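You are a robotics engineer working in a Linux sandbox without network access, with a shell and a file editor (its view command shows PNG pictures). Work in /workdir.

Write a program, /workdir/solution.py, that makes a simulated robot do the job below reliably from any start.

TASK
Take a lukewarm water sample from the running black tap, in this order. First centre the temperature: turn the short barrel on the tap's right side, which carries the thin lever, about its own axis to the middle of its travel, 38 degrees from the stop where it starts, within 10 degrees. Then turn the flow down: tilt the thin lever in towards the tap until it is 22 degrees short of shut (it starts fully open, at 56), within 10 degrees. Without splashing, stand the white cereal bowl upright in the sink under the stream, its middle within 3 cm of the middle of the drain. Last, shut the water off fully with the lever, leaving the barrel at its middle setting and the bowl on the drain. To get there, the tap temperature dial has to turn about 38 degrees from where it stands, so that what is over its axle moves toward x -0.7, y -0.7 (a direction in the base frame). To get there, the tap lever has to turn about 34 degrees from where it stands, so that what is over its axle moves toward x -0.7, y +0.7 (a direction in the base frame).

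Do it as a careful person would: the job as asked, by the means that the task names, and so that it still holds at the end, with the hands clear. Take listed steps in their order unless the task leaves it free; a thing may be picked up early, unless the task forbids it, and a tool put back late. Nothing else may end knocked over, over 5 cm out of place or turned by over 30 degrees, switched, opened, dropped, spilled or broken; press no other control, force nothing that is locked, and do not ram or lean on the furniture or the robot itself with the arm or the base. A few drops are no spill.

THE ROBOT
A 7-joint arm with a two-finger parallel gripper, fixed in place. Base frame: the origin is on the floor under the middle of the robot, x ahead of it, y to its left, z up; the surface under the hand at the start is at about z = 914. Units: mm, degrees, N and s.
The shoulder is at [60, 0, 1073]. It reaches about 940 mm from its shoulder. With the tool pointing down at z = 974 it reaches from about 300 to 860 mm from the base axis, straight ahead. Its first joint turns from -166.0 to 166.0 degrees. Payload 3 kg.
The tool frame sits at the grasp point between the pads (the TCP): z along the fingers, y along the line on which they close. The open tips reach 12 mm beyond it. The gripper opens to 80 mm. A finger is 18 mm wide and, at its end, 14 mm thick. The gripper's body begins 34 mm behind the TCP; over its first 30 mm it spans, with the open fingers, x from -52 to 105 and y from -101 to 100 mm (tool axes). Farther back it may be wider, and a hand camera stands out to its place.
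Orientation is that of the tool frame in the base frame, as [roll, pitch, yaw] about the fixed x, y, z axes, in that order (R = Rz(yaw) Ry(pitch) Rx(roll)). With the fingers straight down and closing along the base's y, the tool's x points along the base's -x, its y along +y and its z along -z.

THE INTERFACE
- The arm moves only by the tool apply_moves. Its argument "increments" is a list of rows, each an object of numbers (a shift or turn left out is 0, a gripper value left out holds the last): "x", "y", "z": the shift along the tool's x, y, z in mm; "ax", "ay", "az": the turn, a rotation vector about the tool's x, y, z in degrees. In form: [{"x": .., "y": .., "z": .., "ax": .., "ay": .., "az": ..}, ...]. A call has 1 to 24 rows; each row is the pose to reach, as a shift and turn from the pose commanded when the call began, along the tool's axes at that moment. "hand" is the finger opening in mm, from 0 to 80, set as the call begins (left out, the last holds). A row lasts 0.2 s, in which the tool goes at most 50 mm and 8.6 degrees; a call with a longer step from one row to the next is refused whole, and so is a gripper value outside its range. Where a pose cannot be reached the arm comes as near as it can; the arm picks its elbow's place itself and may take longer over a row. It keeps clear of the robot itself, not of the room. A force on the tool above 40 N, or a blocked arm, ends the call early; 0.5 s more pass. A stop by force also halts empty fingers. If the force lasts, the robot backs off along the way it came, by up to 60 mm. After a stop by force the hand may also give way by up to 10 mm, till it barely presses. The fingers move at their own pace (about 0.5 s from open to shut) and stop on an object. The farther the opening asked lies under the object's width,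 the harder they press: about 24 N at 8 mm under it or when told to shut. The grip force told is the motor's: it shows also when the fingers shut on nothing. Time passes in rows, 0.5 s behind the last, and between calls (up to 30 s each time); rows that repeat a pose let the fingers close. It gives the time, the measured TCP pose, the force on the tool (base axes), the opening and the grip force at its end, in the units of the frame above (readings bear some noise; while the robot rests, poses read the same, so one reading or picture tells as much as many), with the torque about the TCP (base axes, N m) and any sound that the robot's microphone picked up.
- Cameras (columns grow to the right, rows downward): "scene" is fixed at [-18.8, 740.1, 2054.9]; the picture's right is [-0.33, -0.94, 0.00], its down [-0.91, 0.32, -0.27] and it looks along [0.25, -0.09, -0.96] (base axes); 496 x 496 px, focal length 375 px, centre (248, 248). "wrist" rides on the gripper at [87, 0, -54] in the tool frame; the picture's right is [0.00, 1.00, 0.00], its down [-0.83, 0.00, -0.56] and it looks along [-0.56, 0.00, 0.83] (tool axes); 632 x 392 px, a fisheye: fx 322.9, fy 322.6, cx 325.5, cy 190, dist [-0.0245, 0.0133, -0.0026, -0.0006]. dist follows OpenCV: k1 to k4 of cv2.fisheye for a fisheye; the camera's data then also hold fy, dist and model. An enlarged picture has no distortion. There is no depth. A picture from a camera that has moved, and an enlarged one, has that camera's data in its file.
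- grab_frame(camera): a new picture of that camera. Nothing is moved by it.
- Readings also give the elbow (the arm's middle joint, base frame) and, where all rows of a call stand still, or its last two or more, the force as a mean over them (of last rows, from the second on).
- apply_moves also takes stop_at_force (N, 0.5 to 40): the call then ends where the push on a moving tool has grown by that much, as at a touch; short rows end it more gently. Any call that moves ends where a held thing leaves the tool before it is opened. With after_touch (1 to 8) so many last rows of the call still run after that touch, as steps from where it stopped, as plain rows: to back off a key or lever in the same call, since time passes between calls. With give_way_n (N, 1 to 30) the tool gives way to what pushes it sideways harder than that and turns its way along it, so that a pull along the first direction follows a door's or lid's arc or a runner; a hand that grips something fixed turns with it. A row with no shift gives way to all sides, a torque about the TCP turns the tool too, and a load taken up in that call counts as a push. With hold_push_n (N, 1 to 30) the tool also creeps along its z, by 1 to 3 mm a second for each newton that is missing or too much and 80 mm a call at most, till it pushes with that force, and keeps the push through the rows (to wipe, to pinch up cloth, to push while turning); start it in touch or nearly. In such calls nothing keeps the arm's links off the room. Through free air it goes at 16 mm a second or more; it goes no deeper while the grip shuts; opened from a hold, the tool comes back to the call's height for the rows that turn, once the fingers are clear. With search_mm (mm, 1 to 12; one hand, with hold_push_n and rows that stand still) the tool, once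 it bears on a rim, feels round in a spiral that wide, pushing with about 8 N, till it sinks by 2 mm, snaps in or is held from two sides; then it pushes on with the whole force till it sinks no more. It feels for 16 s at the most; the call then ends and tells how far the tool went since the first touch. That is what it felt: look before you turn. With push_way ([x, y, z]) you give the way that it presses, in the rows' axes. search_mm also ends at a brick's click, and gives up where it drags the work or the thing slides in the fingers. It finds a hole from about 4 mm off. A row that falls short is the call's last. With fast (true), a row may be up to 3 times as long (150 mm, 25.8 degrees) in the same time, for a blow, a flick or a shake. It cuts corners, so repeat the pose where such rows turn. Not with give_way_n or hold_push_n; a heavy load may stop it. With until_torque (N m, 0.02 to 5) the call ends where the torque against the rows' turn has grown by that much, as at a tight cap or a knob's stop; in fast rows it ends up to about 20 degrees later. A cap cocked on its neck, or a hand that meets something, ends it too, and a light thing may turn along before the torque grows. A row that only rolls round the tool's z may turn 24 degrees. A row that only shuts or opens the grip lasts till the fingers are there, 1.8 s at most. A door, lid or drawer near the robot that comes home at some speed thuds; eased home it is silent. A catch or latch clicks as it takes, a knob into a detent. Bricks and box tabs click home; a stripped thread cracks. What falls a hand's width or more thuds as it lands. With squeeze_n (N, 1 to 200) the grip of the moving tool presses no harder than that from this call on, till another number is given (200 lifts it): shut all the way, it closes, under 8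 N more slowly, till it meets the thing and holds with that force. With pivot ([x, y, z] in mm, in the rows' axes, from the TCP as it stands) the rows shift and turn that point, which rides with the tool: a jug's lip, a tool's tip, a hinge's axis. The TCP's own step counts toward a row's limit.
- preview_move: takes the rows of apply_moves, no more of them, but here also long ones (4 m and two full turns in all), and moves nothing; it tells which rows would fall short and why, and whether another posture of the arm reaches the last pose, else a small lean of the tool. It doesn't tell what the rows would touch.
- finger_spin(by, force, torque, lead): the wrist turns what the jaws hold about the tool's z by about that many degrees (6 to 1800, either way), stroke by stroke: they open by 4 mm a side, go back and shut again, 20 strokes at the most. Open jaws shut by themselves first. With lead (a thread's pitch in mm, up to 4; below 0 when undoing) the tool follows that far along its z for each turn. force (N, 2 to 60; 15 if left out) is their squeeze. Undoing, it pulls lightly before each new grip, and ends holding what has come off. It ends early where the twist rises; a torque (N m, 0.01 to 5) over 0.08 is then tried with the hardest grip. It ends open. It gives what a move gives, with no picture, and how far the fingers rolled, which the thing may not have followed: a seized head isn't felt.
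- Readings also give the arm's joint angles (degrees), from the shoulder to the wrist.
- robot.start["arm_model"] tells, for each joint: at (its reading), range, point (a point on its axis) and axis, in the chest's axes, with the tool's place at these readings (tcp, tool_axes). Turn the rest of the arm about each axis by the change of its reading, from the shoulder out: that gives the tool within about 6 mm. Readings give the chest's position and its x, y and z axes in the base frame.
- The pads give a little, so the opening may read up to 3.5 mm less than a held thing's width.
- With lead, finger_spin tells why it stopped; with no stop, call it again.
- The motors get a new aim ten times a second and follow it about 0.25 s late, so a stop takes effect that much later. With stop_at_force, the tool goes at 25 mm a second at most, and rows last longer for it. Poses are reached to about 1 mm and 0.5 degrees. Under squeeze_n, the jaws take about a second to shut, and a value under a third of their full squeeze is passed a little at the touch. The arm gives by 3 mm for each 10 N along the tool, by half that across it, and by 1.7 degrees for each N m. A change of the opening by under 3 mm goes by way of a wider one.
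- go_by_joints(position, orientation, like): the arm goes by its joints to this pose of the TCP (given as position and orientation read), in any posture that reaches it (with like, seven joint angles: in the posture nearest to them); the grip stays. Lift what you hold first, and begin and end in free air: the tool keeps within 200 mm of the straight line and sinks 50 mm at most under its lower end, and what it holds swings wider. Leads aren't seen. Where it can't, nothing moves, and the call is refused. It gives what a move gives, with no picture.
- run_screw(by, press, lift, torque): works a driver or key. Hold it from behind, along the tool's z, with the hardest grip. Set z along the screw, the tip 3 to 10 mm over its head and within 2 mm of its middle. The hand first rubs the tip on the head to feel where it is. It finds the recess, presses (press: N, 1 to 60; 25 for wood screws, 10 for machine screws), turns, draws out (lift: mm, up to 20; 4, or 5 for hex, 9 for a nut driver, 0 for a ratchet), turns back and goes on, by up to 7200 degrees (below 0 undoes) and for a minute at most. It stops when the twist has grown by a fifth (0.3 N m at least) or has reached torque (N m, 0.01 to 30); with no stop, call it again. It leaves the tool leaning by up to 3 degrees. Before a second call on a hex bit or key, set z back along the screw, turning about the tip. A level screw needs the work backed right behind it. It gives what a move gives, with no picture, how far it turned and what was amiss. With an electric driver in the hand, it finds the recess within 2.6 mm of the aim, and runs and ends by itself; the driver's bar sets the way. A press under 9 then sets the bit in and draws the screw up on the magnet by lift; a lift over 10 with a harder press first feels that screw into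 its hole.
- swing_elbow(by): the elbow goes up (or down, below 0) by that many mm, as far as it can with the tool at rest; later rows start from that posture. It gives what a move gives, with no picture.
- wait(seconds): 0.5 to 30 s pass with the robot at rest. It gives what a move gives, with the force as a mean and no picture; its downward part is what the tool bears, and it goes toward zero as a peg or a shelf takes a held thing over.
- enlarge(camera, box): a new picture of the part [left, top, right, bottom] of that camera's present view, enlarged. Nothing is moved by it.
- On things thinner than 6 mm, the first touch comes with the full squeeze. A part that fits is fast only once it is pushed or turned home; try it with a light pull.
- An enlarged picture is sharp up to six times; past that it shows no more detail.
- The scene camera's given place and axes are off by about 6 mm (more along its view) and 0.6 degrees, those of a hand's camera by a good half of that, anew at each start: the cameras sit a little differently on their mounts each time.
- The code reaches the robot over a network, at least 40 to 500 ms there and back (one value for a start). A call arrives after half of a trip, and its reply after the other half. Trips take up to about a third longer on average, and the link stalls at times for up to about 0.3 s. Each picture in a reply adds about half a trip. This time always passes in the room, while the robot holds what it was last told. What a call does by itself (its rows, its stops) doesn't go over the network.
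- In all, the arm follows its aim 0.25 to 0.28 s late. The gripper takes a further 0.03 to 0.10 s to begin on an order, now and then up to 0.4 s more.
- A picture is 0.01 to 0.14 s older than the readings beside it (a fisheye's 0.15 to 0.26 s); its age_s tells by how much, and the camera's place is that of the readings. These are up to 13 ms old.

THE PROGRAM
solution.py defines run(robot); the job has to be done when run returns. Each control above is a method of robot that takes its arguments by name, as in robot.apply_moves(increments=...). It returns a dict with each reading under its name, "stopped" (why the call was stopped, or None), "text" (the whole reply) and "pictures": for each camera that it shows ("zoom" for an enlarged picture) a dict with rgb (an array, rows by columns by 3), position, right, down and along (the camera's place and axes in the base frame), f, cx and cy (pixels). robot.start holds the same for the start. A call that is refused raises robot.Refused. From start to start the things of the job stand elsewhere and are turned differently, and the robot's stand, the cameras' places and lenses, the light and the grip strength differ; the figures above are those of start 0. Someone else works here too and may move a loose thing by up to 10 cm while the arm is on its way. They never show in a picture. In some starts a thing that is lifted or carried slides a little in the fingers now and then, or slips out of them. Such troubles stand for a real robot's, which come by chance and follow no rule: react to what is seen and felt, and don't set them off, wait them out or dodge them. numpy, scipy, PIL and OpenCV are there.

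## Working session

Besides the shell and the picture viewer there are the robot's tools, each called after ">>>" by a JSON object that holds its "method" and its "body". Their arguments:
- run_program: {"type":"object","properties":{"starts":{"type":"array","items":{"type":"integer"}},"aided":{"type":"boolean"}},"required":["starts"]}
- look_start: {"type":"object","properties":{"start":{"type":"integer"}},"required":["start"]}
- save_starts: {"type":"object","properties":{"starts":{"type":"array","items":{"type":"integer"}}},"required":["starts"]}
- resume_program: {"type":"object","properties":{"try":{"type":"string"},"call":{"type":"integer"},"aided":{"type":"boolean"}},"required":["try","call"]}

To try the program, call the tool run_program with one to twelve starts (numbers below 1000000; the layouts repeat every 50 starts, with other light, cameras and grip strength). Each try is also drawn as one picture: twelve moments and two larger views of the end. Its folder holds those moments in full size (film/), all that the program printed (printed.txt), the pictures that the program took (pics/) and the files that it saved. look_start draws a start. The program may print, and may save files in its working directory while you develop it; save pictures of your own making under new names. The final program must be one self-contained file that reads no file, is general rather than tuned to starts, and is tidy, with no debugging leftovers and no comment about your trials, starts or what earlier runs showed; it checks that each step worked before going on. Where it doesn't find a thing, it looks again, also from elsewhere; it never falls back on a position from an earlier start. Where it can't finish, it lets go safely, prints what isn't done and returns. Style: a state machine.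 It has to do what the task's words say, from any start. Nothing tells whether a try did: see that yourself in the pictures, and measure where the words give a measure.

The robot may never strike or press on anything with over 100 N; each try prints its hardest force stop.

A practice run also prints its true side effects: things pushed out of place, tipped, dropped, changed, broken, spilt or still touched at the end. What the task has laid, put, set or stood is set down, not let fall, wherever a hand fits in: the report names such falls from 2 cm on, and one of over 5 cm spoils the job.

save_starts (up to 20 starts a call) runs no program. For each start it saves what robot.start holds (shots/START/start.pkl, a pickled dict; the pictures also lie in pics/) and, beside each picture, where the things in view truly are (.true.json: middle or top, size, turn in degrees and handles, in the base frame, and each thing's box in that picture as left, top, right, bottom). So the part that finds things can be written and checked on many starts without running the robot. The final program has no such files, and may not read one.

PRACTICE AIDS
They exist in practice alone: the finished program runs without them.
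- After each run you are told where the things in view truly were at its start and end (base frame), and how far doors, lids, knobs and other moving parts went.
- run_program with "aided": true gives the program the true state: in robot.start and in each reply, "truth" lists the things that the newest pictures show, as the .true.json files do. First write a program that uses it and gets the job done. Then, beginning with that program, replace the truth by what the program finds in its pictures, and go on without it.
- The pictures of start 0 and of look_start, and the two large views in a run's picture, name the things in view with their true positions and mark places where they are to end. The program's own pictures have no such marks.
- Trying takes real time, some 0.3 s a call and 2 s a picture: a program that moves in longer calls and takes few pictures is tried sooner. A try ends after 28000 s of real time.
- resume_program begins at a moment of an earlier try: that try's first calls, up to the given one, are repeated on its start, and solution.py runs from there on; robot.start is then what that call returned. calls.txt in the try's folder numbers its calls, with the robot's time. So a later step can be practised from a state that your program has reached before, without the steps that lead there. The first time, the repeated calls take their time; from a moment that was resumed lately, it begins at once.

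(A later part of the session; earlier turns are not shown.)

```bash
cd /workdir; ls; ls dev; wc -l dev/*.py; cat dev/see.py
```

```text
dev
pics
runs
shots
solution.py
start0
a.jpg
a.png
b.jpg
cal.json
cal.py
e1.py
e10.py
e2.py
e3.py
e4.py
e5.py
e6.py
e7.py
e8.py
e9.py
fit0.py
fit1.py
fit2.py
lib.py
lib2.py
m_scene0.jpg
m_scene1.jpg
m_wrist0.jpg
m_wrist1.jpg
model.py
mont.py
opt1.py
opt2.py
opt3.py
opt4.py
opt5.py
opt6.py
opt7.py
ortho.py
see.py
summ.py
t1.py
t2.py
t3.py
t4.py
t5.py
t6.py
   96 dev/cal.py
   15 dev/e1.py
   38 dev/e10.py
   18 dev/e2.py
    9 dev/e3.py
   24 dev/e4.py
   29 dev/e5.py
   12 dev/e6.py
   15 dev/e7.py
   12 dev/e8.py
   46 dev/e9.py
   32 dev/fit0.py
   41 dev/fit1.py
   37 dev/fit2.py
   46 dev/lib.py
   20 dev/lib2.py
   68 dev/model.py
   12 dev/mont.py
   45 dev/opt1.py
   13 dev/opt2.py
   11 dev/opt3.py
   15 dev/opt4.py
   14 dev/opt5.py
   10 dev/opt6.py
   12 dev/opt7.py
   19 dev/ortho.py
  332 dev/see.py
   16 dev/summ.py
   10 dev/t1.py
   22 dev/t2.py
    8 dev/t3.py
   10 dev/t4.py
   13 dev/t5.py
    6 dev/t6.py
 1126 total
"""Takes a lukewarm water sample: centre the tap's barrel, turn the flow down,
stand the bowl on the drain, shut the water off.

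Lengths are in mm and angles in degrees.  Most geometry is given in the sink frame: its
origin is on the floor under the tap, u points to the wall, v to the left and z up.
"""
import cv2
import numpy as np
from scipy.optimize import least_squares
from scipy.spatial.transform import Rotation

UP = np.array([0.0, 0.0, 1.0])

# Shapes in the sink frame.  A rod is (one end, other end, radius).
COUNTER_Z, BASIN_Z = 914.0, 695.0
NECK = [(0, -4.8, 1025), (0, -4.8, 1132), (-2.8, -5.2, 1150), (-11.7, -6.5, 1164), (-25.4, -8.4, 1173.8),
        (-45, -11.2, 1181.6), (-74, -15.5, 1187.6), (-111, -20.7, 1186), (-141.8, -25.2, 1177.5),
        (-161.4, -28, 1165), (-172.2, -29.5, 1147.6), (-171.6, -29.4, 1129)]
TAP = [((0, -4.8, 916.7), (0, -4.8, 919), 27.0), ((0, -4.8, 919), (0, -4.8, 1025), 22.9),
       ((0, -4.8, 975), (0, -77.3, 975), 22.1)] + [(a, b, 11.8) for a, b in zip(NECK, NECK[1:])]
AXLE = np.array([0.0, -67.0, 975.0])
LEVER_HINGE, LEVER_LENGTH, LEVER_RADIUS = 9.0, 62.0, 5.4
DRAIN, DRAIN_RADII = np.array([-165.0, 0.0]), (43.0, 59.0)


def unit(v):
    v = np.asarray(v, float)
    return v / np.maximum(np.linalg.norm(v, axis=-1, keepdims=True), 1e-9)


def turn(vector):
    """Rotation matrix of a rotation vector."""
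    return Rotation.from_rotvec(vector, degrees=True).as_matrix()


def heading(azimuth, dip=0.0):
    """Unit vector at an azimuth, dipping below the level."""
    a, d = np.radians(azimuth), np.radians(dip)
    return np.stack([np.cos(a) * np.cos(d), np.sin(a) * np.cos(d), -np.sin(d) + 0 * a], axis=-1)


def axes_from(z, x):
    """Axes (as columns) with this z, and x as near to the given one as can be."""
    z = unit(z)
    x = unit(np.asarray(x, float) - z * np.dot(x, z))
    return np.column_stack([x, np.cross(z, x), z])


def circle(centre, axis, radius, count):
    frame = axes_from(axis, np.eye(3)[np.argmin(np.abs(axis))])
    return np.asarray(centre) + radius * heading(np.arange(count) * 360 / count) @ frame.T


def grid(*ranges):
    return np.stack(np.meshgrid(*ranges, indexing="ij"), axis=-1).reshape(-1, len(ranges))


def lever_line(tilt, dial):
    """Hinge and direction of the lever, tilted out from shut, on the barrel turned from its stop."""
    radial = np.array([-np.sin(np.radians(dial)), 0.0, np.cos(np.radians(dial))])
    return AXLE + LEVER_HINGE * radial, radial * np.cos(np.radians(tilt)) - [0, np.sin(np.radians(tilt)), 0]


def lever_rod(tilt, dial):
    hinge, way = lever_line(tilt, dial)
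    return hinge, hinge + LEVER_LENGTH * way, LEVER_RADIUS


class Frame:
    """An origin and axes in the base frame."""

    def __init__(self, origin, axes):
        self.origin, self.axes = np.asarray(origin, float), np.asarray(axes, float)

    def out(self, points):
        return np.asarray(points, float) @ self.axes.T + self.origin

    def into(self, points):
        return (np.asarray(points, float) - self.origin) @ self.axes

    def moved(self, shift, rotation=(0, 0, 0)):
        """This frame shifted along and turned about its own axes."""
        return Frame(self.out(shift), self.axes @ turn(rotation))


class View:
    """A picture and the camera that took it; `free` marks the pixels that the hand doesn't hide."""

    def __init__(self, picture, tool=None, opening=80.0, mount=np.zeros(6)):
        self.rgb = cv2.GaussianBlur(picture["rgb"].astype(np.float32), (0, 0), 0.7)
        self.grey = self.rgb.mean(axis=2)
        self.focal = np.array([picture["f"], picture.get("fy", picture["f"])])
        self.centre = np.array([picture["cx"], picture["cy"]]) - 0.5
        self.dist = picture["dist"] if picture.get("model") == "fisheye" else None
        self.given = Frame(picture["position"], np.column_stack([picture[k] for k in ("right", "down", "along")]))
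        self.remount(mount)
        self.free = np.ones(self.grey.shape, np.uint8)
        if tool is not None:
            self.hide_hand(tool, opening)
        self.free = cv2.erode(self.free, np.ones((5, 5)), borderValue=0)

    def remount(self, mount):
        self.camera = self.given.moved(mount[:3], mount[3:])

    def hide_hand(self, tool, opening):
        gap = opening / 2
        boxes = [grid((-12, 12), side * (gap + np.array(ys)), zs) for side in (-1, 1)
                 for ys, zs in (((-3, 17), (-13, 15)), ((0, 30), (-34, -10)))]
        boxes += [grid((-20, 20), (y, y + 26), (-50, -32)) for y in range(-104, 104, 26)]
        for corners in boxes:
            self.fill(self.free, tool.out(corners), 0)
        rows, columns = np.indices(self.grey.shape)
        self.free[np.hypot(columns - self.centre[0], rows - self.centre[1]) > 335] = 0

    def fill(self, mask, points, value=1):
        """Paint the convex outline of the points."""
        hull = cv2.convexHull(np.round(np.clip(self.project(points), -2000, 2000) * 8).astype(np.int32))
        cv2.fillConvexPoly(mask, hull, value, shift=3)

    def project(self, points):
        p = self.camera.into(points)
        if self.dist is None:
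            scale = 1 / np.maximum(p[..., 2], 1.0)
        else:
            off = np.maximum(np.hypot(p[..., 0], p[..., 1]), 1e-9)
            angle = np.minimum(np.arctan2(off, p[..., 2]), 1.5)
            scale = angle * np.polyval([*self.dist[::-1], 1.0], angle ** 2) / off
        return self.centre + self.focal * p[..., :2] * scale[..., None]

    @staticmethod
    def sample(image, pixels):
        """Values at rows of pixels (n, m, 2); zero outside the picture."""
        return cv2.remap(image, pixels.astype(np.float32), None, cv2.INTER_LINEAR)

    def shows(self, pixels):
        return self.sample(self.free, pixels.reshape(-1, *pixels.shape[-2:])).reshape(pixels.shape[:-1]) > 0

    def normals(self, points, tangents, inner):
        """Pixels of outline points, and the outline's normals there, pointing away from `inner`."""
        pixels = self.project(points)
        normals = unit(self.project(points + tangents) - pixels)[:, ::-1] * [1, -1]
        return pixels, normals * np.sign(np.sum(normals * (pixels - self.project(inner)), axis=1))[:, None]

    def edges(self, pixels, normals, reach, dark_inside):
        """The best edge within `reach` pixels along each normal: its offset and its contrast."""
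        offsets = np.arange(-reach - 1, reach + 1.1, 0.5)
        lines = pixels[:, None] + normals[:, None] * offsets[:, None]
        colours = self.sample(self.rgb, lines)
        step = colours[:, 4:] - colours[:, :-4]
        step = step.mean(axis=2) if dark_inside else np.sqrt((step ** 2).mean(axis=2))
        level = (colours[:, 4:] + colours[:, :-4]).mean(axis=2) / 2 + 15
        contrast = step / level * self.shows(lines)[:, 2:-2]
        rows = np.arange(len(pixels))
        best = np.argmax(contrast * (1 - 0.4 * (offsets[2:-2] / reach) ** 2), axis=1)
        near = np.clip(best[:, None] + np.arange(-3, 4), 0, step.shape[1] - 1)
        weights = np.maximum(step[rows[:, None], near], 1e-3) ** 4
        return np.sum(offsets[2:-2][near] * weights, axis=1) / weights.sum(axis=1), contrast[rows, best]


def rod_outline(view, frame, rods, others=()):
    """Points (in `frame`) on the outline that rods show in a view, with their pixels and normals."""
    eye = frame.into(view.camera.origin)
    mask = np.zeros(view.grey.shape, np.uint8)
    for a, b, radius in (*rods, *others):
        way = np.subtract(b, a)
        view.fill(mask, frame.out(np.vstack([circle(a, way, radius, 24), circle(b, way, radius, 24)])))
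    parts = []
    for a, b, radius in rods:
        a, b = np.array(a, float), np.array(b, float)
        local = axes_from(b - a, eye - a)
        lean = radius / np.dot(eye - a, local[:, 0])
        count = max(1, int(np.linalg.norm(b - a) / 5))
        spine = a + (b - a) * (np.arange(count)[:, None] + 0.5) / count
        for side in (-1, 1):
            rim = radius * local @ [lean, side * np.sqrt(1 - lean ** 2), 0]
            parts.append(np.hstack([spine + rim, np.tile(local[:, 2], (count, 1)), spine]))
        for end in (a, b):
            ring = circle(end, b - a, radius, int(radius * 1.3) + 4)
            parts.append(np.hstack([ring, np.cross(local[:, 2], ring - end) / radius, np.tile(end, (len(ring), 1))]))
    points, tangents, inner = np.hsplit(np.vstack(parts), 3)
    pixels, normals = view.normals(frame.out(points), tangents @ frame.axes.T, frame.out(inner))
    across = pixels[:, None] + normals[:, None] * np.array([[1.5], [4.0]])
    keep = ~view.sample(mask, across).any(axis=1) & view.shows(across).all(axis=1)
    return points[keep], pixels[keep], normals[keep]


def dark_contrast(view, pixels, normals, gap):
    """How much darker it is inside than outside each of several outlines (n, m, 2); 0 to 1."""
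    inside, outside = (view.sample(view.grey, pixels + side * gap * normals) + 8 for side in (-1, 1))
    return np.mean(np.clip(np.log(outside / inside), -0.3, 0.8) * view.shows(pixels), axis=1) / 0.8


def snap_to_tap(view, sink, lever):
    """Search round a rough sink frame for the place where the tap's outline fits the view best."""
    points, _, normals = rod_outline(view, sink, TAP, [lever_rod(*lever)])
    if len(points) < 40:
        return sink, 0.0
    for span, yaws, gap in ((40, np.arange(-4, 5, 2.0), 4), (6, np.arange(-1.5, 2, 0.5), 2.5)):
        shifts = grid(np.linspace(-span, span, 17), np.linspace(-span, span, 17), [0.0])
        scores = np.array([dark_contrast(view, view.project(sink.out(shifts[:, None] + points @ turn(UP * yaw).T)),
                                         normals, gap) for yaw in yaws])
        k, n = np.unravel_index(scores.argmax(), scores.shape)
        sink = sink.moved(shifts[n], UP * yaws[k])
    return sink, scores.max()


def fit_tap(views, sink, lever, mount, reaches=(6, 4, 2, 2)):
    """Fit the sink frame and the hand camera's mounting error to the tap's outline in several views.

    Returns both, and for each view the share of the outline that was found where it belongs."""
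    rough = Frame([*sink.origin[:2], 0.0], sink.axes)
    spread = np.array([30, 30, 1.0, 5, 3, 3, 3, 0.3, 0.3, 0.3, 0.5])
    x = np.r_[0, 0, sink.origin[2], 0, mount, 0]

    def place(x):
        for view in views:
            view.remount(x[4:10])
        return rough.moved(x[:3], UP * x[3])

    def misses(x):
        frame = place(x)
        return [np.sum((view.project(frame.out(points)) - found) * normals, axis=1) + x[10]
                for view, (points, found, normals, _) in zip(views, matches)]

    for reach in reaches:
        frame, matches = place(x), []
        for view in views:
            points, pixels, normals = rod_outline(view, frame, TAP, [lever_rod(*lever)])
            offsets, contrast = view.edges(pixels, normals, reach, True)
            matches.append((points, pixels + normals * offsets[:, None], normals, np.clip(contrast / 0.4, 0, 1)))
        weights = np.concatenate([m[3] for m in matches])
        x = least_squares(lambda x: np.r_[soften(np.concatenate(misses(x)), reach / 4) * weights, x / spread],
                          x, x_scale=spread, max_nfev=15).x
    shares = [np.sum((np.abs(miss) < 1.5) & (m[3] > 0.3)) / max(len(miss), 30) for miss, m in zip(misses(x), matches)]
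    return place(x), x[4:10], shares


def soften(misses, scale):
    """Residuals whose squares grow only slowly beyond `scale`, so that false edges count little."""
    return np.sign(misses) * scale * np.sqrt(np.log1p((misses / scale) ** 2))


BOWL_SHAPE = np.array([(68, 73.5), (66.5, 75), (62, 74.3), (56, 73), (46, 70), (36, 65), (26, 58), (16, 49), (6, 39), (0, 35)])


def bowl_outline(view, bowl, count=90):
    """Points (in the bowl's frame) on the bowl's outline in a view, with their pixels and normals."""
    surface = np.vstack([circle(UP * height, UP, radius, 72) for height, radius in BOWL_SHAPE])
    eye = bowl.into(view.camera.origin)
    middle = UP * BOWL_SHAPE[0, 0] * 0.6
    seen = (surface - eye) @ axes_from(middle - eye, np.cross(middle - eye, [1, 0.3, 0.1]))
    flat = seen[:, :2] / np.maximum(seen[:, 2:], 1.0)
    hull = cv2.convexHull(flat.astype(np.float32), returnPoints=False)[:, 0]
    hull = np.r_[hull, hull[0]]
    run = np.r_[0, np.cumsum(np.linalg.norm(np.diff(flat[hull], axis=0), axis=1))]
    points = np.column_stack([np.interp(np.arange(count) / count * run[-1], run, c) for c in surface[hull].T])
    tangents = unit(np.roll(points, -1, axis=0) - np.roll(points, 1, axis=0))
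    pixels, normals = view.normals(bowl.out(points), tangents @ bowl.axes.T, bowl.out(middle))
    keep = view.shows(pixels[None])[0]
    return points[keep], pixels[keep], normals[keep]


def fit_bowl(views, bowl, spread, reaches=(8, 5, 3, 2)):
    """Fit the bowl's frame to its outline; `spread` is how far it may be off (shift, then tilt about x and y).

    Returns the frame and the share of the outline that was found where it belongs."""
    spread, x = np.array(spread, float), np.zeros(5)

    def place(x):
        return bowl.moved(x[:3], [*x[3:], 0])

    def misses(x):
        frame = place(x)
        return np.concatenate([np.sum((view.project(frame.out(points)) - found) * normals, axis=1)
                               for view, (points, found, normals, _) in zip(views, matches)])

    for reach in reaches:
        matches = []
        for view in views:
            points, pixels, normals = bowl_outline(view, place(x))
            if len(points) < 20:
                return bowl, 0.0
            offsets, contrast = view.edges(pixels, normals, reach, False)
            matches.append((points, pixels + normals * offsets[:, None], normals, np.clip(contrast / 0.15, 0, 1)))
        weights = np.concatenate([m[3] for m in matches])
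        x = least_squares(lambda x: np.r_[soften(misses(x), reach / 4) * weights, x / spread],
                          x, x_scale=spread, max_nfev=10).x
    return place(x), np.mean((np.abs(misses(x)) < 1.2) & (weights > 0.3))


class Plan:
    """A view laid out on level planes, over a grid of places in a frame."""

    def __init__(self, view, frame, us, vs):
        self.view, self.frame, self.cell = view, frame, us[1] - us[0]
        self.places = grid(us, vs, [0.0]).reshape(len(us), len(vs), 3)

    def at(self, image, height):
        """The image on the plane at this height, and where the view shows that plane."""
        pixels = self.view.project(self.frame.out(self.places + UP * height))
        return self.view.sample(image, pixels), self.view.shows(pixels)

    def shifted(self, layer, offset):
        """For each place, the layer's value at this offset from it."""
        du, dv = np.asarray(offset[:2]) / self.cell
        return cv2.warpAffine(layer, np.float32([[1, 0, -dv], [0, 1, -du]]), layer.shape[::-1])


SPRAYER = [(8, -313, z) for z in (930, 970, 1010, 1050)]


def find_sink(view):
    """Rough sink frame from the tap and the sprayer, thin dark shapes within reach, and its score."""
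    span = np.arange(-1300, 1301, 8.0)
    plan = Plan(view, Frame(np.zeros(3), np.eye(3)), span, span)
    spine = [(0, -5, 940), (0, -5, 990), (0, -40, 975), (0, -65, 975), (0, -5, 1080), *NECK[::2], *NECK[5:8:2], *SPRAYER]
    layers = []
    for *place, height in spine:
        grey, shown = plan.at(view.grey, height)
        grey = cv2.blur(grey, (2, 2)) + 8
        around = cv2.morphologyEx(cv2.medianBlur(grey, 3), cv2.MORPH_CLOSE, np.ones((11, 11)))
        thin = np.clip(np.log(cv2.blur(around, (3, 3)) / grey) - 0.3, 0, 0.6) / 0.6
        layers.append((thin * shown * (grey < 0.6 * np.median(view.grey) + 8)).astype(np.float32))
    best = 0.0, None
    for yaw in range(0, 360, 3):
        axes = turn(UP * yaw)
        depth, side = np.moveaxis(plan.places @ axes[:, :2], -1, 0)
        score = sum(plan.shifted(layer, axes @ point) for layer, point in zip(layers, spine)) / len(spine)
        score *= (depth > 600) & (np.hypot(depth, side) < 1250)
        if score.max() > best[0]:
            best = score.max(), Frame(plan.places.reshape(-1, 3)[score.argmax()], axes)
    return best[1], best[0]
```

```bash
cd /workdir; cat dev/lib.py dev/lib2.py dev/e9.py
```

```text
import numpy as np, cv2, pickle
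from scipy.spatial.transform import Rotation as Rot
def unit(v):
    v=np.asarray(v,float); return v/np.linalg.norm(v)
def Rz(a): return Rot.from_euler('z',a,degrees=True).as_matrix()
def axes(z,x):
    z=unit(z); x=np.asarray(x,float); x=unit(x-z*(x@z)); return np.column_stack([x,np.cross(z,x),z])
class Arm:
    def __init__(s,robot):
        s.r=robot; s.take(robot.start); s.n=0
    def take(s,rep):
        s.last=rep; s.p=np.array(rep['position'],float); s.R=Rot.from_euler('xyz',rep['orientation'],degrees=True).as_matrix()
        return rep
    def rows(s,way,step=40,turn=7):
        out=[]; p0,R0=s.p,s.R
        for p,R in way:
            p=np.asarray(p,float); rv=Rot.from_matrix(R0.T@R).as_rotvec()
            n=max(1,int(np.ceil(max(np.linalg.norm(p-p0)/step,np.degrees(np.linalg.norm(rv))/turn))))
            for k in range(1,n+1):
                out.append((p0+(p-p0)*k/n,R0@Rot.from_rotvec(rv*k/n).as_matrix()))
            p0,R0=p,R
        return out
    def inc(s,ps):
        o=[]
        for p,R in ps:
            d=s.R.T@(p-s.p); a=Rot.from_matrix(s.R.T@R).as_rotvec(degrees=True)
            o.append(dict(zip(('x','y','z','ax','ay','az'),map(float,(*d,*a)))))
        return o
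    def go(s,way,step=40,turn=7,**kw):
        ps=s.rows(way,step,turn)
        for i in range(0,len(ps),24):
            rep=s.take(s.r.apply_moves(increments=s.inc(ps[i:i+24]),**kw))
            if rep['stopped']: print('STOP',rep['stopped']); break
        return rep
    def save(s,pic,name):
        pickle.dump(pic,open(name+'.pkl','wb'))
def frame(truth):
    t={x['name']:x for x in truth}
    F=Rz(t['sink']['yaw']+90); o=np.array([*t['sink']['top'][:2],0])+F@[265,0,0]
    return F,o,t
def project(pic,P):
    P=np.atleast_2d(P)-pic['position']; x,y,z=P@pic['right'],P@pic['down'],P@pic['along']
    if pic.get('model')=='fisheye':
        r=np.hypot(x,y); th=np.arctan2(r,z); k=pic['dist']; td=th*(1+k[0]*th**2+k[1]*th**4+k[2]*th**6+k[3]*th**8)
        s=td/np.maximum(r,1e-9); return np.column_stack([pic['cx']+pic['f']*x*s,pic['cy']+pic['fy']*y*s])
    return np.column_stack([pic['cx']+pic['f']*x/z,pic['cy']+pic['f']*y/z])
def dirv(az,el): az,el=np.radians([az,el]); return np.array([np.cos(az)*np.cos(el),np.sin(az)*np.cos(el),-np.sin(el)])
def lever(al,be):
    B=Rot.from_rotvec([0,-be,0],degrees=True).as_matrix(); L=B@Rot.from_rotvec([al,0,0],degrees=True).as_matrix()
    return np.array([0,-67,975])+B@[0,0,9],L
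class Arm2(Arm):
    def go(s,way,step=40,turn=7,hold=0,**kw):
        ps=s.rows(way,step,turn); ps+=ps[-1:]*hold
        for i in range(0,len(ps),24):
            ch=ps[i:i+24]; rep=s.take(s.r.apply_moves(increments=s.inc(ch),**kw)); s.m=s.p.copy(); s.mR=s.R.copy()
            if rep['stopped']: print('STOP',rep['stopped']); break
            if np.linalg.norm(s.p-ch[-1][0])<12: s.p,s.R=np.array(ch[-1][0]),ch[-1][1]
            else: print('SHORT',rep['text'])
        return rep
    def say(s,tag):
        r=s.last; print(tag,'t',r['time'],'err',(s.m-s.p).round(1),round(np.degrees(Rot.from_matrix(s.R.T@s.mR).magnitude()),1),'F',r['contact_force'],'T',r['wrist_torque'],'op',r['opening'],r['grasp_force'],'q',np.round(r['joint angles']).astype(int).tolist(),[(k,v) for k,v in r.items() if 'sound' in k or 'heard' in k])
def rimgrip(c,g,tilt=24,lean=0,depth=20,side=1,rad=67):
    e=np.array([np.cos(np.radians(g)),np.sin(np.radians(g)),0]); up=np.array([0,0,1.]); t=np.radians(tilt)
    z=-(up*np.cos(t)+e*np.sin(t)); x=np.cross(up,e)*side; R=axes(z,x)
    R=R@Rot.from_rotvec([0,-lean,0],degrees=True).as_matrix()
    return np.array(c,float)+e*rad+up*(68-depth),R
def run(robot):
    a=Arm2(robot); F,o,t=frame(robot.start['truth']); base=F.T@(-o)
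    W=lambda p,R:(o+F@np.array(p,float),F@R)
    S={}
    def look(tag,cam='wrist'):
        r=robot.grab_frame(camera=cam); pic=r['pictures'][cam]; pic['p']=a.m; pic['R']=a.mR; t={x['name']:x for x in r['truth']}
        S.update(t); pic['true']=dict(S); pic['seen']=list(t); pic['F']=F; pic['o']=o; pic['opening']=a.last['opening']; a.save(pic,'w'+tag)
        b=S['cereal bowl']; c=F.T@(np.array(b['centre'])-o)
        print('   ',tag,'t',a.last['time'],[S[n]['now'] for n in ('tap lever','tap temperature dial') if n in S],c.round(),b['tilt'],'cereal bowl' in t,{k:v for k,v in b.items() if k not in ('name','centre','size','yaw','tilt','foot_top_z','box')}); return c
    S.update(t)
    d=dirv(30,48); DN=(0,0,-1)
    def grip(al,be,back=0):
        A,L=lever(al,be); l=L[:,2]
        y=unit(np.cross(lever(56,be)[1][:,2],d)); R=np.column_stack([np.cross(y,d),y,d])
        if R[1,0]>0: R=R*[-1,-1,1]
        return W(A+49*l-back*d,R)
    HUB=W((-300,-260,1150),axes(dirv(25,60),DN)); LOOK=W((-170,-175,1060),axes(dirv(25,50),DN))
    az=np.degrees(np.arctan2(-base[1],-165-base[0])); gs=np.clip(132+az,156,180)
    G=lambda c,g,back=0:(lambda p,R:W(p-back*R[:,2],R))(*rimgrip(c,g,18,-8,17,1,68.5))
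    a.go([W((-420,-300,1230),axes(dirv(35,68),DN))],hand=80,hold=1); a.say('A'); look('A')
    a.go([W((-360,-70,1180),axes(dirv(5,66),DN))],hold=1); a.say('B'); look('B')
    a.go([G((-250,-110,920),gs)],hold=1); a.say('C'); look('C')
    a.go([W((-290,-200,1070),axes(dirv(25,60),DN)),LOOK],hold=1); a.say('D'); look('D')
    def work(s0,s1,tag,**kw):
        a.go([grip(*s0,120)],hand=30,hold=1); look(tag+'a')
        a.go([grip(*s0,45)]); a.go([grip(*s0)],step=15); a.go([grip(*s0)],hand=0,squeeze_n=15,hold=4); a.say('shut')
        a.go([grip(*(np.array(s0)+(np.array(s1)-s0)*f)) for f in np.arange(1,13)/12],**kw); a.say('mv')
        a.go([(a.p,a.R)],hand=30,hold=2); a.go([(a.p-120*a.R[:,2],a.R),LOOK],hold=1); look(tag+'d')
    work((56,0),(56,38),'0'); work((56,38),(16,38),'1')
    a.go([HUB],hold=1); c=look('S','scene'); c[2]=914
    near=np.hypot(*(c-base)[:2]); g=180 if near>480 else 140 if near>420 else 100
    a.go([G(c+[0,0,170],g)],hand=40,hold=1); a.say('over'); c=look('H'); c[2]=914
    a.go([G(c+[0,0,50],g)],hold=1); c2=look('P'); c2[2]=914
    if np.linalg.norm(c2-c)>3: c=c2; a.go([G(c+[0,0,50],g)])
    a.go([G(c,g,35),G(c,g)],step=15); a.go([G(c,g)],hand=0,squeeze_n=200,hold=3); a.say('shut')
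    a.go([G(c+[0,0,30],g)],step=10,hold=3); a.say('lift'); look('L')
    a.go([G((min(c[0],-320),c[1],950),g),G((-300,-250,955),gs),G((-270,-100,850),gs),G((-270,0,780),gs)],step=25,hold=2); a.say('low'); c=look('M')
    off=c-[-270,0,814]
    a.go([G(np.array((-165,0,715))-off,gs)],step=25,hold=2); a.say('under'); c=look('U'); off+=c-[-165,0,749]
    a.go([G(np.array((-165,0,705))-off,gs)]); a.go([G(np.array((-165,0,675))-off,gs)],step=3,stop_at_force=4); a.say('down'); print(F.T@(a.p-G(np.array((-165,0,685))-off,gs)[0])); look('T')
    a.go([(a.p,a.R)],hand=30,hold=3); a.say('open'); look('O')
    a.go([(a.p-a.R[:,2]*60,a.R),G((-230,0,830),gs)],hold=1); look('V'); 
    a.go([G((-250,-110,920),gs)],hold=1); look('W')
    a.go([W((-290,-200,1070),axes(dirv(25,60),DN))],hold=1); look('X')
    al=S['tap lever']['now']; work((al,38),(-12,38),'2',stop_at_force=14)
    a.go([W((-290,-200,1070),axes(dirv(25,60),DN)),G((-250,-110,920),gs)],hold=1); look('Y'); a.go([HUB],hold=1); look('Z','scene')
```

```bash
cd /workdir; for f in t2 t5 t6 summ e10 model mont; do echo "## $f"; cat dev/$f.py; done; cat shots/0/*scene*.true.json | head -80; ls shots/0 shots/0/pics
```

```text
## t2
import sys,pickle,time,glob; sys.path.insert(0,'dev')
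from see import *; from mont import mont
np.set_printoptions(precision=2,suppress=True,linewidth=200)
def ld(run,t,mount=np.zeros(6)):
    p=pickle.load(open(f'runs/{run}/w{t}.pkl','rb')); v=View(p,Frame(p['p'],p['R']) if 'dist' in p else None,p['opening'],mount); v.p=p; return v
def true(v): return Frame(v.p['o'],v.p['F'])
def err(fr,T): return np.r_[T.into(fr.origin),Rotation.from_matrix(T.axes.T@fr.axes).as_rotvec(degrees=True)[2]]
def draw(v,px,off=None,nrm=None,k=2):
    im=cv2.resize(np.clip(v.p['rgb']*1.4*(.6+.4*v.free[...,None]),0,255).astype(np.uint8),None,fx=k,fy=k,interpolation=cv2.INTER_CUBIC)
    for i,q in enumerate(px):
        cv2.circle(im,tuple(np.round((q+.5)*k-.5).astype(int)),1,(0,255,0) if off is None or abs(off[i])<1 else (255,0,0) if off[i]>0 else (0,128,255),-1)
    return im
if __name__=='__main__':
  out=[]
  for run in ('012_start6','012_start4'):
    V={t:ld(run,t) for t in ('A','B','C','D','0a')}; T=true(V['A'])
    t0=time.time(); s,sc=snap_to_tap(V['A'],T.moved([15,-20,0],[0,0,2]),(56,0)); print(run,'snap',err(s,T),sc,time.time()-t0)
    for names in (['A'],['A','D'],['A','D','0a'],['A','C','D','0a'],['A','B','C','D','0a']):
        t0=time.time(); fr,m,sh=fit_tap([V[n] for n in names],s,(56,0),np.zeros(6),(10,6,4,2,2)); print(names,err(fr,T),m,np.array(sh),round(time.time()-t0,2))
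    for n in ('A','D','0a'):
        P,px,nr=rod_outline(V[n],fr,TAP+[lever_rod(56,0)]); off,c=V[n].edges(px,nr,3,True); out.append(draw(V[n],px,off))
  mont(out,'dev/a.jpg',2,620)
## t5
from t2 import *
import json
J=json.load(open('dev/cal.json')); out=[]
def tilt(fr): return np.degrees(np.arccos(fr.axes[2,2]))
for run in ('012_start6','012_start4'):
  m=np.array(J['m'][run.split('start')[1]])
  for t in ('H','P','L','M','U','T','O','V','W','X','2a','Y'):
    v=ld(run,t,m[:6]); T=true(v); b=v.p['true']['cereal bowl']; c=np.array(b['centre']); t0=time.time()
    fr,sh=fit_bowl([v],Frame(c-34*UP,T.axes),[10,10,10,10,10])
    print(run,t,'err',(fr.out(34*UP)-c)@T.axes,'tilt %.1f'%tilt(fr),b['tilt'],(fr.axes[:,2]@T.axes)[:2]*57,'share %.2f'%sh,'%.2f'%(time.time()-t0))
    if t in ('H','P','L','M','U','V'):
        P,px,nr=bowl_outline(v,fr); off,c=v.edges(px,nr,4,False); out.append(draw(v,px,off))
mont(out,'dev/a.jpg',3,410)
## t6
from t2 import *
from summ import load
for s in range(36):
    d,t,F,o=load(s); t0=time.time(); fr,sc=find_sink(View(d['pictures']['scene'])); t1=time.time()-t0
    fw,sw=find_sink(View(d['pictures']['wrist'],Frame(d['position'],Rotation.from_euler('xyz',d['orientation'],degrees=True).as_matrix())))
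    print(s,err(fr,Frame(o,F)).round(),'%.2f %.2fs'%(sc,t1),'| wrist',err(fw,Frame(o,F)).round() if fw else None,'%.2f'%sw)
## summ
import pickle,json,sys,glob,numpy as np
def load(i):
    d=pickle.load(open(f'/workdir/shots/{i}/start.pkl','rb'))
    t={}
    for c in ('scene','wrist'):
        for th in json.load(open(f'/workdir/shots/{i}/pics/000_{c}.true.json'))['things']: t[th['name']]=th
    a=np.radians(t['sink']['yaw']+90); R=np.array([[np.cos(a),-np.sin(a),0],[np.sin(a),np.cos(a),0],[0,0,1]])
    o=np.array([*t['sink']['top'][:2],0])+R@[265,0,0]
    return d,t,R,o
if __name__=='__main__':
  ids=sorted(int(p.split('/')[-1]) for p in glob.glob('shots/*'))
  for i in ids:
    d,t,R,o=load(i)
    f=lambda p:np.round(R.T@(np.array(p)-o)).astype(int).tolist()
    g=lambda n:f(t[n]['centre'])[:2] if n in t else None
    print(i,'yaw',t['sink']['yaw']+90,'base',f([0,0,0])[:2],'tcp',f(d['position']),'bowl',g('cereal bowl'),'r',int(np.hypot(*t['cereal bowl']['centre'][:2])),'soap',g('dish soap bottle'),'cam',f(d['pictures']['scene']['position']),int(d['pictures']['scene']['f']),'dial',t['tap temperature dial']['now'],t['tap lever']['now'])
## e10
MOUNT={6:[1.12, 1.72, 0.49, -0.19, -0.02, 0.12],4:[1.49, -0.13, -0.23, 0.19, 0.07, 0.12]}

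def run(robot):
    np.set_printoptions(precision=1,suppress=True)
    a=Arm2(robot); F,o,t=frame(robot.start['truth']); base=F.T@(-o); m=np.array(MOUNT[6 if base[1]>-400 else 4])
    W=lambda p,R:(o+F@np.array(p,float),F@R); S=Frame(o,F)
    def see(guess,tag):
        r=robot.grab_frame(camera='wrist'); v=View(r['pictures']['wrist'],Frame(a.m,a.mR),a.last['opening'],m); b=[x for x in r['truth'] if x['name']=='cereal bowl'][0]
        fr,sh=fit_bowl([v],guess,[15,15,15,15,15],(30,20,12,8,5,3,2))
        print('  ',tag,'true',S.into(b['centre']),b['tilt'],'seen',S.into(fr.out(34*UP)),(fr.axes[:,2]@F)[:2]*57,round(sh,2)); return fr
    d=dirv(30,48); DN=(0,0,-1)
    def grip(al,be,back=0):
        A,L=lever(al,be); l=L[:,2]
        y=unit(np.cross(lever(56,be)[1][:,2],d)); R=np.column_stack([np.cross(y,d),y,d])
        if R[1,0]>0: R=R*[-1,-1,1]
        return W(A+49*l-back*d,R)
    HUB=W((-300,-260,1150),axes(dirv(25,60),DN))
    az=np.degrees(np.arctan2(-base[1],-165-base[0])); gs=np.clip(132+az,156,180)
    def G(B,g,back=0):
        p,R=rimgrip((0,0,0),g,18,-8,17,1,68.5); return B.out(p-back*R[:,2]),B.axes@R
    at=lambda *c:Frame(S.out(c),F)
    a.go([HUB,grip(56,0,120),grip(56,0,45)],hand=30); a.go([grip(56,0)],step=15); a.go([grip(56,0)],hand=0,squeeze_n=15,hold=4)
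    a.go([grip(56,b) for b in np.linspace(6,38,6)]+[grip(x,38) for x in np.linspace(50,-8,10)]); a.go([grip(-6,38)],hand=30,hold=2); a.go([grip(-6,38,120),HUB])
    c=S.into(t['cereal bowl']['centre']); near=np.hypot(*(c-base)[:2]); g=180 if near>480 else 140 if near>420 else 100
    a.go([G(at(*c[:2],1080),g),G(at(*c[:2],914),g,35)],hand=40); a.go([G(at(*c[:2],914),g)],step=15); a.go([(a.p,a.R)],hand=0,squeeze_n=200,hold=3)
    a.go([G(at(*c[:2],950),g),G(at(-320,c[1],950),g),G(at(-300,-250,955),gs),G(at(-270,-100,850),gs),G(at(-200,0,740),gs),G(at(-165,0,715),gs)],step=30,hold=2)
    B=at(-165,0,715)
    for du,dv in ((2,-6),(0,6),(6,0),(-6,0),(0,-11),(10,0),(-10,0),(0,10)):
        B=see(B,'held'); T=Frame(a.m,a.mR); hp,hR=B.into(T.origin),B.axes.T@T.axes
        def H(z):
            X=at(-165+du,dv,z); return X.out(hp),X.axes@hR
        a.go([H(704)],step=10); a.go([H(676)],step=4,stop_at_force=4); z=685+(a.p-H(685)[0])[2]
        print((du,dv),'touch z',round(z,1),'F',np.array(a.last['contact_force'])@F,'op',a.last['opening'])
        a.go([(a.p,a.R)],hand=36,hold=2); a.go([(a.p-45*a.R[:,2],a.R)],hold=2)
        B=see(at(-165+du,dv,686),'   free')
        a.go([G(B,gs,30)]); a.go([G(B,gs)],step=15); a.go([(a.p,a.R)],hand=0,hold=3)
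        a.go([(a.p+[0,0,25],a.R),G(at(-165,0,715),gs)],step=15,hold=2); B=at(-165,0,715)
    a.go([G(at(-165,0,686),gs)],step=6); a.go([(a.p,a.R)],hand=36,hold=2); a.go([(a.p-45*a.R[:,2],a.R)],hold=2)
## model
import sys; sys.path.insert(0,'/workdir/dev')
from lib import *; from summ import load
AM=load(0)[0]['arm_model']; CH=np.array([0,0,1073.])
Q0=np.array(AM['at']); PT=np.array(AM['point'])+CH; AX=np.array([unit(a) for a in AM['axis']]); TCP=np.array(AM['tcp'])+CH; TR=Rot.from_matrix(np.array(AM['tool_axes']).T).as_matrix(); RG=np.array(AM['range'])
def rod(a,t):
    K=np.array([[0,-a[2],a[1]],[a[2],0,-a[0]],[-a[1],a[0],0]]); return np.eye(3)+np.sin(t)*K+(1-np.cos(t))*K@K
def fk(q):
    R=np.eye(3); t=np.zeros(3); P=[];A=[]
    for i in range(7):
        P.append(R@PT[i]+t); A.append(R@AX[i]); r=rod(AX[i],np.radians(q[i]-Q0[i])); t=R@(PT[i]-r@PT[i])+t; R=R@r
    return R@TCP+t,R@TR,np.array(P),np.array(A)
def ik(p,R,q=None,n=40):
    if q is None:
        az=np.degrees(np.arctan2(p[1],p[0]-60)); q=np.array([az,15,0,90,0,70,0.])
        _,R0,_,_=fk(q); 
        M=R0.T@R; q[6]=np.clip(np.degrees(np.arctan2(M[1,0]-M[0,1],M[0,0]+M[1,1])),-200,119)
        if q[6]>=119: q[6]=110
    q=q.copy()
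    for it in range(n):
        p0,R0,P,A=fk(q); e=np.r_[(p-p0)/300,cv2.Rodrigues(R@R0.T)[0].ravel()]
        J=np.vstack([np.cross(A,p0-P).T/300,A.T]); Ji=J.T@np.linalg.inv(J@J.T+1e-3*np.eye(6))
        g=np.zeros(7); g[2]=-np.radians(q[2])*.3; g[4]=-np.radians(q[4])*.1
        dq=Ji@e+(np.eye(7)-Ji@J)@g*(it<n-6); dq*=min(1,.3/abs(dq).max()); q=np.clip(q+np.degrees(dq),RG[:,0],RG[:,1])
    return q,np.linalg.norm(e)*300
def box(lo,hi,s=8):
    g=np.meshgrid(*[np.linspace(a,b,max(2,int((b-a)/s)+1)) for a,b in zip(lo,hi)],indexing='ij'); P=np.stack(g,-1).reshape(-1,3)
    return P[(np.isclose(P,lo)|np.isclose(P,hi)).any(1)]
def tube(r,z0,z1,c=(0,0)):
    a,z=np.meshgrid(np.linspace(0,6.283,24),np.linspace(z0,z1,int(abs(z1-z0)/12)+2)); return np.column_stack([c[0]+r*np.cos(a).ravel(),c[1]+r*np.sin(a).ravel(),z.ravel()])
HAND=np.vstack([box((-19,-101,-50),(19,101,-35)),box((-22,-101,-100),(22,101,-50)),box((-31,-45,-100),(31,45,-55)),box((-52,-22,-88),(-28,22,-46)),box((70,-15,-84),(105,15,-48)),box((28,-6,-100),(75,6,-72)),tube(46,-100,-290),tube(25,-105,-145,(45,45)),tube(25,-105,-145,(45,-45))])
def fingers(op): 
    f=np.vstack([box((-9,op/2,-10),(9,op/2+14,12),5),box((-10,op/2+8,-34),(10,op/2+27,-14),6)]); return np.vstack([f,f*[1,-1,1]])
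def seg(P,a,b,r):
    a=np.array(a,float);e=np.array(b,float)-a; t=np.clip((P-a)@e/(e@e),0,1); return np.linalg.norm(P-a-t[:,None]*e,axis=1)-r
def cyl(P,a,b,r):
    a=np.array(a,float);b=np.array(b,float); L=np.linalg.norm(b-a); e=(b-a)/L; q=P-(a+b)/2; h=q@e
    x=np.linalg.norm(q-h[...,None]*e,axis=-1)-r; y=np.abs(h)-L/2
    return np.minimum(np.maximum(x,y),0)+np.hypot(np.maximum(x,0),np.maximum(y,0))
def sbox(P,lo,hi):
    d=np.maximum(np.array(lo)-P,P-np.array(hi)); return np.linalg.norm(np.maximum(d,0),axis=1)+np.minimum(d.max(1),0)
NECK=[(0,-4.5,1000),(0,-4.5,1135),(-9,-6,1161),(-36,-10,1180),(-75,-15,1188),(-114,-21,1185),(-145,-25,1173),(-164,-28,1158),(-172,-29,1130)]
def obst(P):
    return dict(wall=np.minimum(72-P[:,0],sbox(P,(55,-2000,0),(99,2000,1020))),sill=sbox(P,(40,-2000,1185),(99,2000,2000)),
      counter=np.min([sbox(P,(-40,-2000,0),(99,2000,918)),sbox(P,(-540,-2000,0),(99,-375,918)),sbox(P,(-540,-2000,0),(-470,2000,918)),sbox(P,(-540,375,0),(99,2000,918)),sbox(P,(-540,-999,0),(99,999,695))],0),
      body=cyl(P,(0,-4.5,914),(0,-4.5,1019),23),neck=np.min([seg(P,a,b,12.5) for a,b in zip(NECK,NECK[1:])],0),
      stream=seg(P,(-176,-29,1125),(-178,-27,695),4),sprayer=sbox(P,(-30,-345,914),(45,-280,1083)),shelf=sbox(P,(-145,-2000,1300),(99,-465,2000)))
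def lever(al,be):
    B=Rot.from_rotvec([0,-be,0],degrees=True).as_matrix(); L=B@Rot.from_rotvec([al,0,0],degrees=True).as_matrix()
    return np.array([0,-67,975])+B@[0,0,9],L
BASES=[(-855,-450,45),(-805,-500,-45),(-705,-650,0),(-755,-650,-45),(-755,-650,-90),(-855,-250,45),(-805,-600,-45),(-755,-550,0),(-855,-450,-45),(-855,-351,45),(-755,-650,0)]
def tobase(b,p,R):
    F=Rz(b[2]); return F@(p-[b[0],b[1],0]),F@R
def clear(p,R,op=None,extra=None):
    P=HAND if op is None else np.vstack([HAND,fingers(op)]); P=P@R.T+p
    o={k:v.min() for k,v in obst(P).items()}
    if extra: o.update(extra(P))
    return o
def armclear(b,q):
    _,_,P,A=fk(q); F=Rz(b[2]); P=P@F+[b[0],b[1],0]
    S=np.vstack([P[5],P[3]+(P[5]-P[3])*np.linspace(0,1,8)[:,None]]); return {'arm_'+k:v.min()-65 for k,v in obst(S).items()}
def dirv(az,el): az,el=np.radians([az,el]); return np.array([np.cos(az)*np.cos(el),np.sin(az)*np.cos(el),-np.sin(el)])
def _l5():
    sw=lambda P:P[:,[0,2,1]]
    return np.vstack([sw(tube(50,30,110)),sw(tube(35,110,128)),sw(tube(47,-50,30)),box((-32,55,-200),(32,112,0),14),box((-45,10,-230),(45,90,-170),14),tube(56,-200,-330)])
L5=_l5()
def armclear(b,q):
    _,_,P,A=fk(q); F=Rz(b[2]); z=A[4]; y=A[5]; R=np.column_stack([np.cross(y,z),y,z])
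    S=(L5@R.T+P[5])@F+[b[0],b[1],0]; return {'arm_'+k:v.min() for k,v in obst(S).items()}
## mont
import sys,pickle
from PIL import Image
def mont(ims,out,n=3,h=None):
    ims=[i if isinstance(i,Image.Image) else Image.fromarray(i) for i in ims]
    if h: ims=[i.resize((int(i.width*h/i.height),h),Image.LANCZOS) for i in ims]
    w=max(i.width for i in ims); hh=max(i.height for i in ims)
    m=Image.new('RGB',(w*min(n,len(ims)),hh*((len(ims)+n-1)//n)))
    for k,i in enumerate(ims): m.paste(i,((k%n)*w,(k//n)*hh))
    m.save(out,quality=90)
if __name__=='__main__':
    out,n,h=sys.argv[1],int(sys.argv[2]),int(sys.argv[3])
    mont([Image.fromarray(pickle.load(open(f,'rb'))['rgb']) if f.endswith('pkl') else Image.open(f).convert('RGB') for f in sys.argv[4:]],out,n,h or None)
shots/0:
pics
start.pkl

shots/0/pics:
000_scene.json
000_scene.png
000_scene.true.json
000_wrist.json
000_wrist.png
000_wrist.true.jsoncat: 'shots/0/*scene*.true.json': No such file or directory
```

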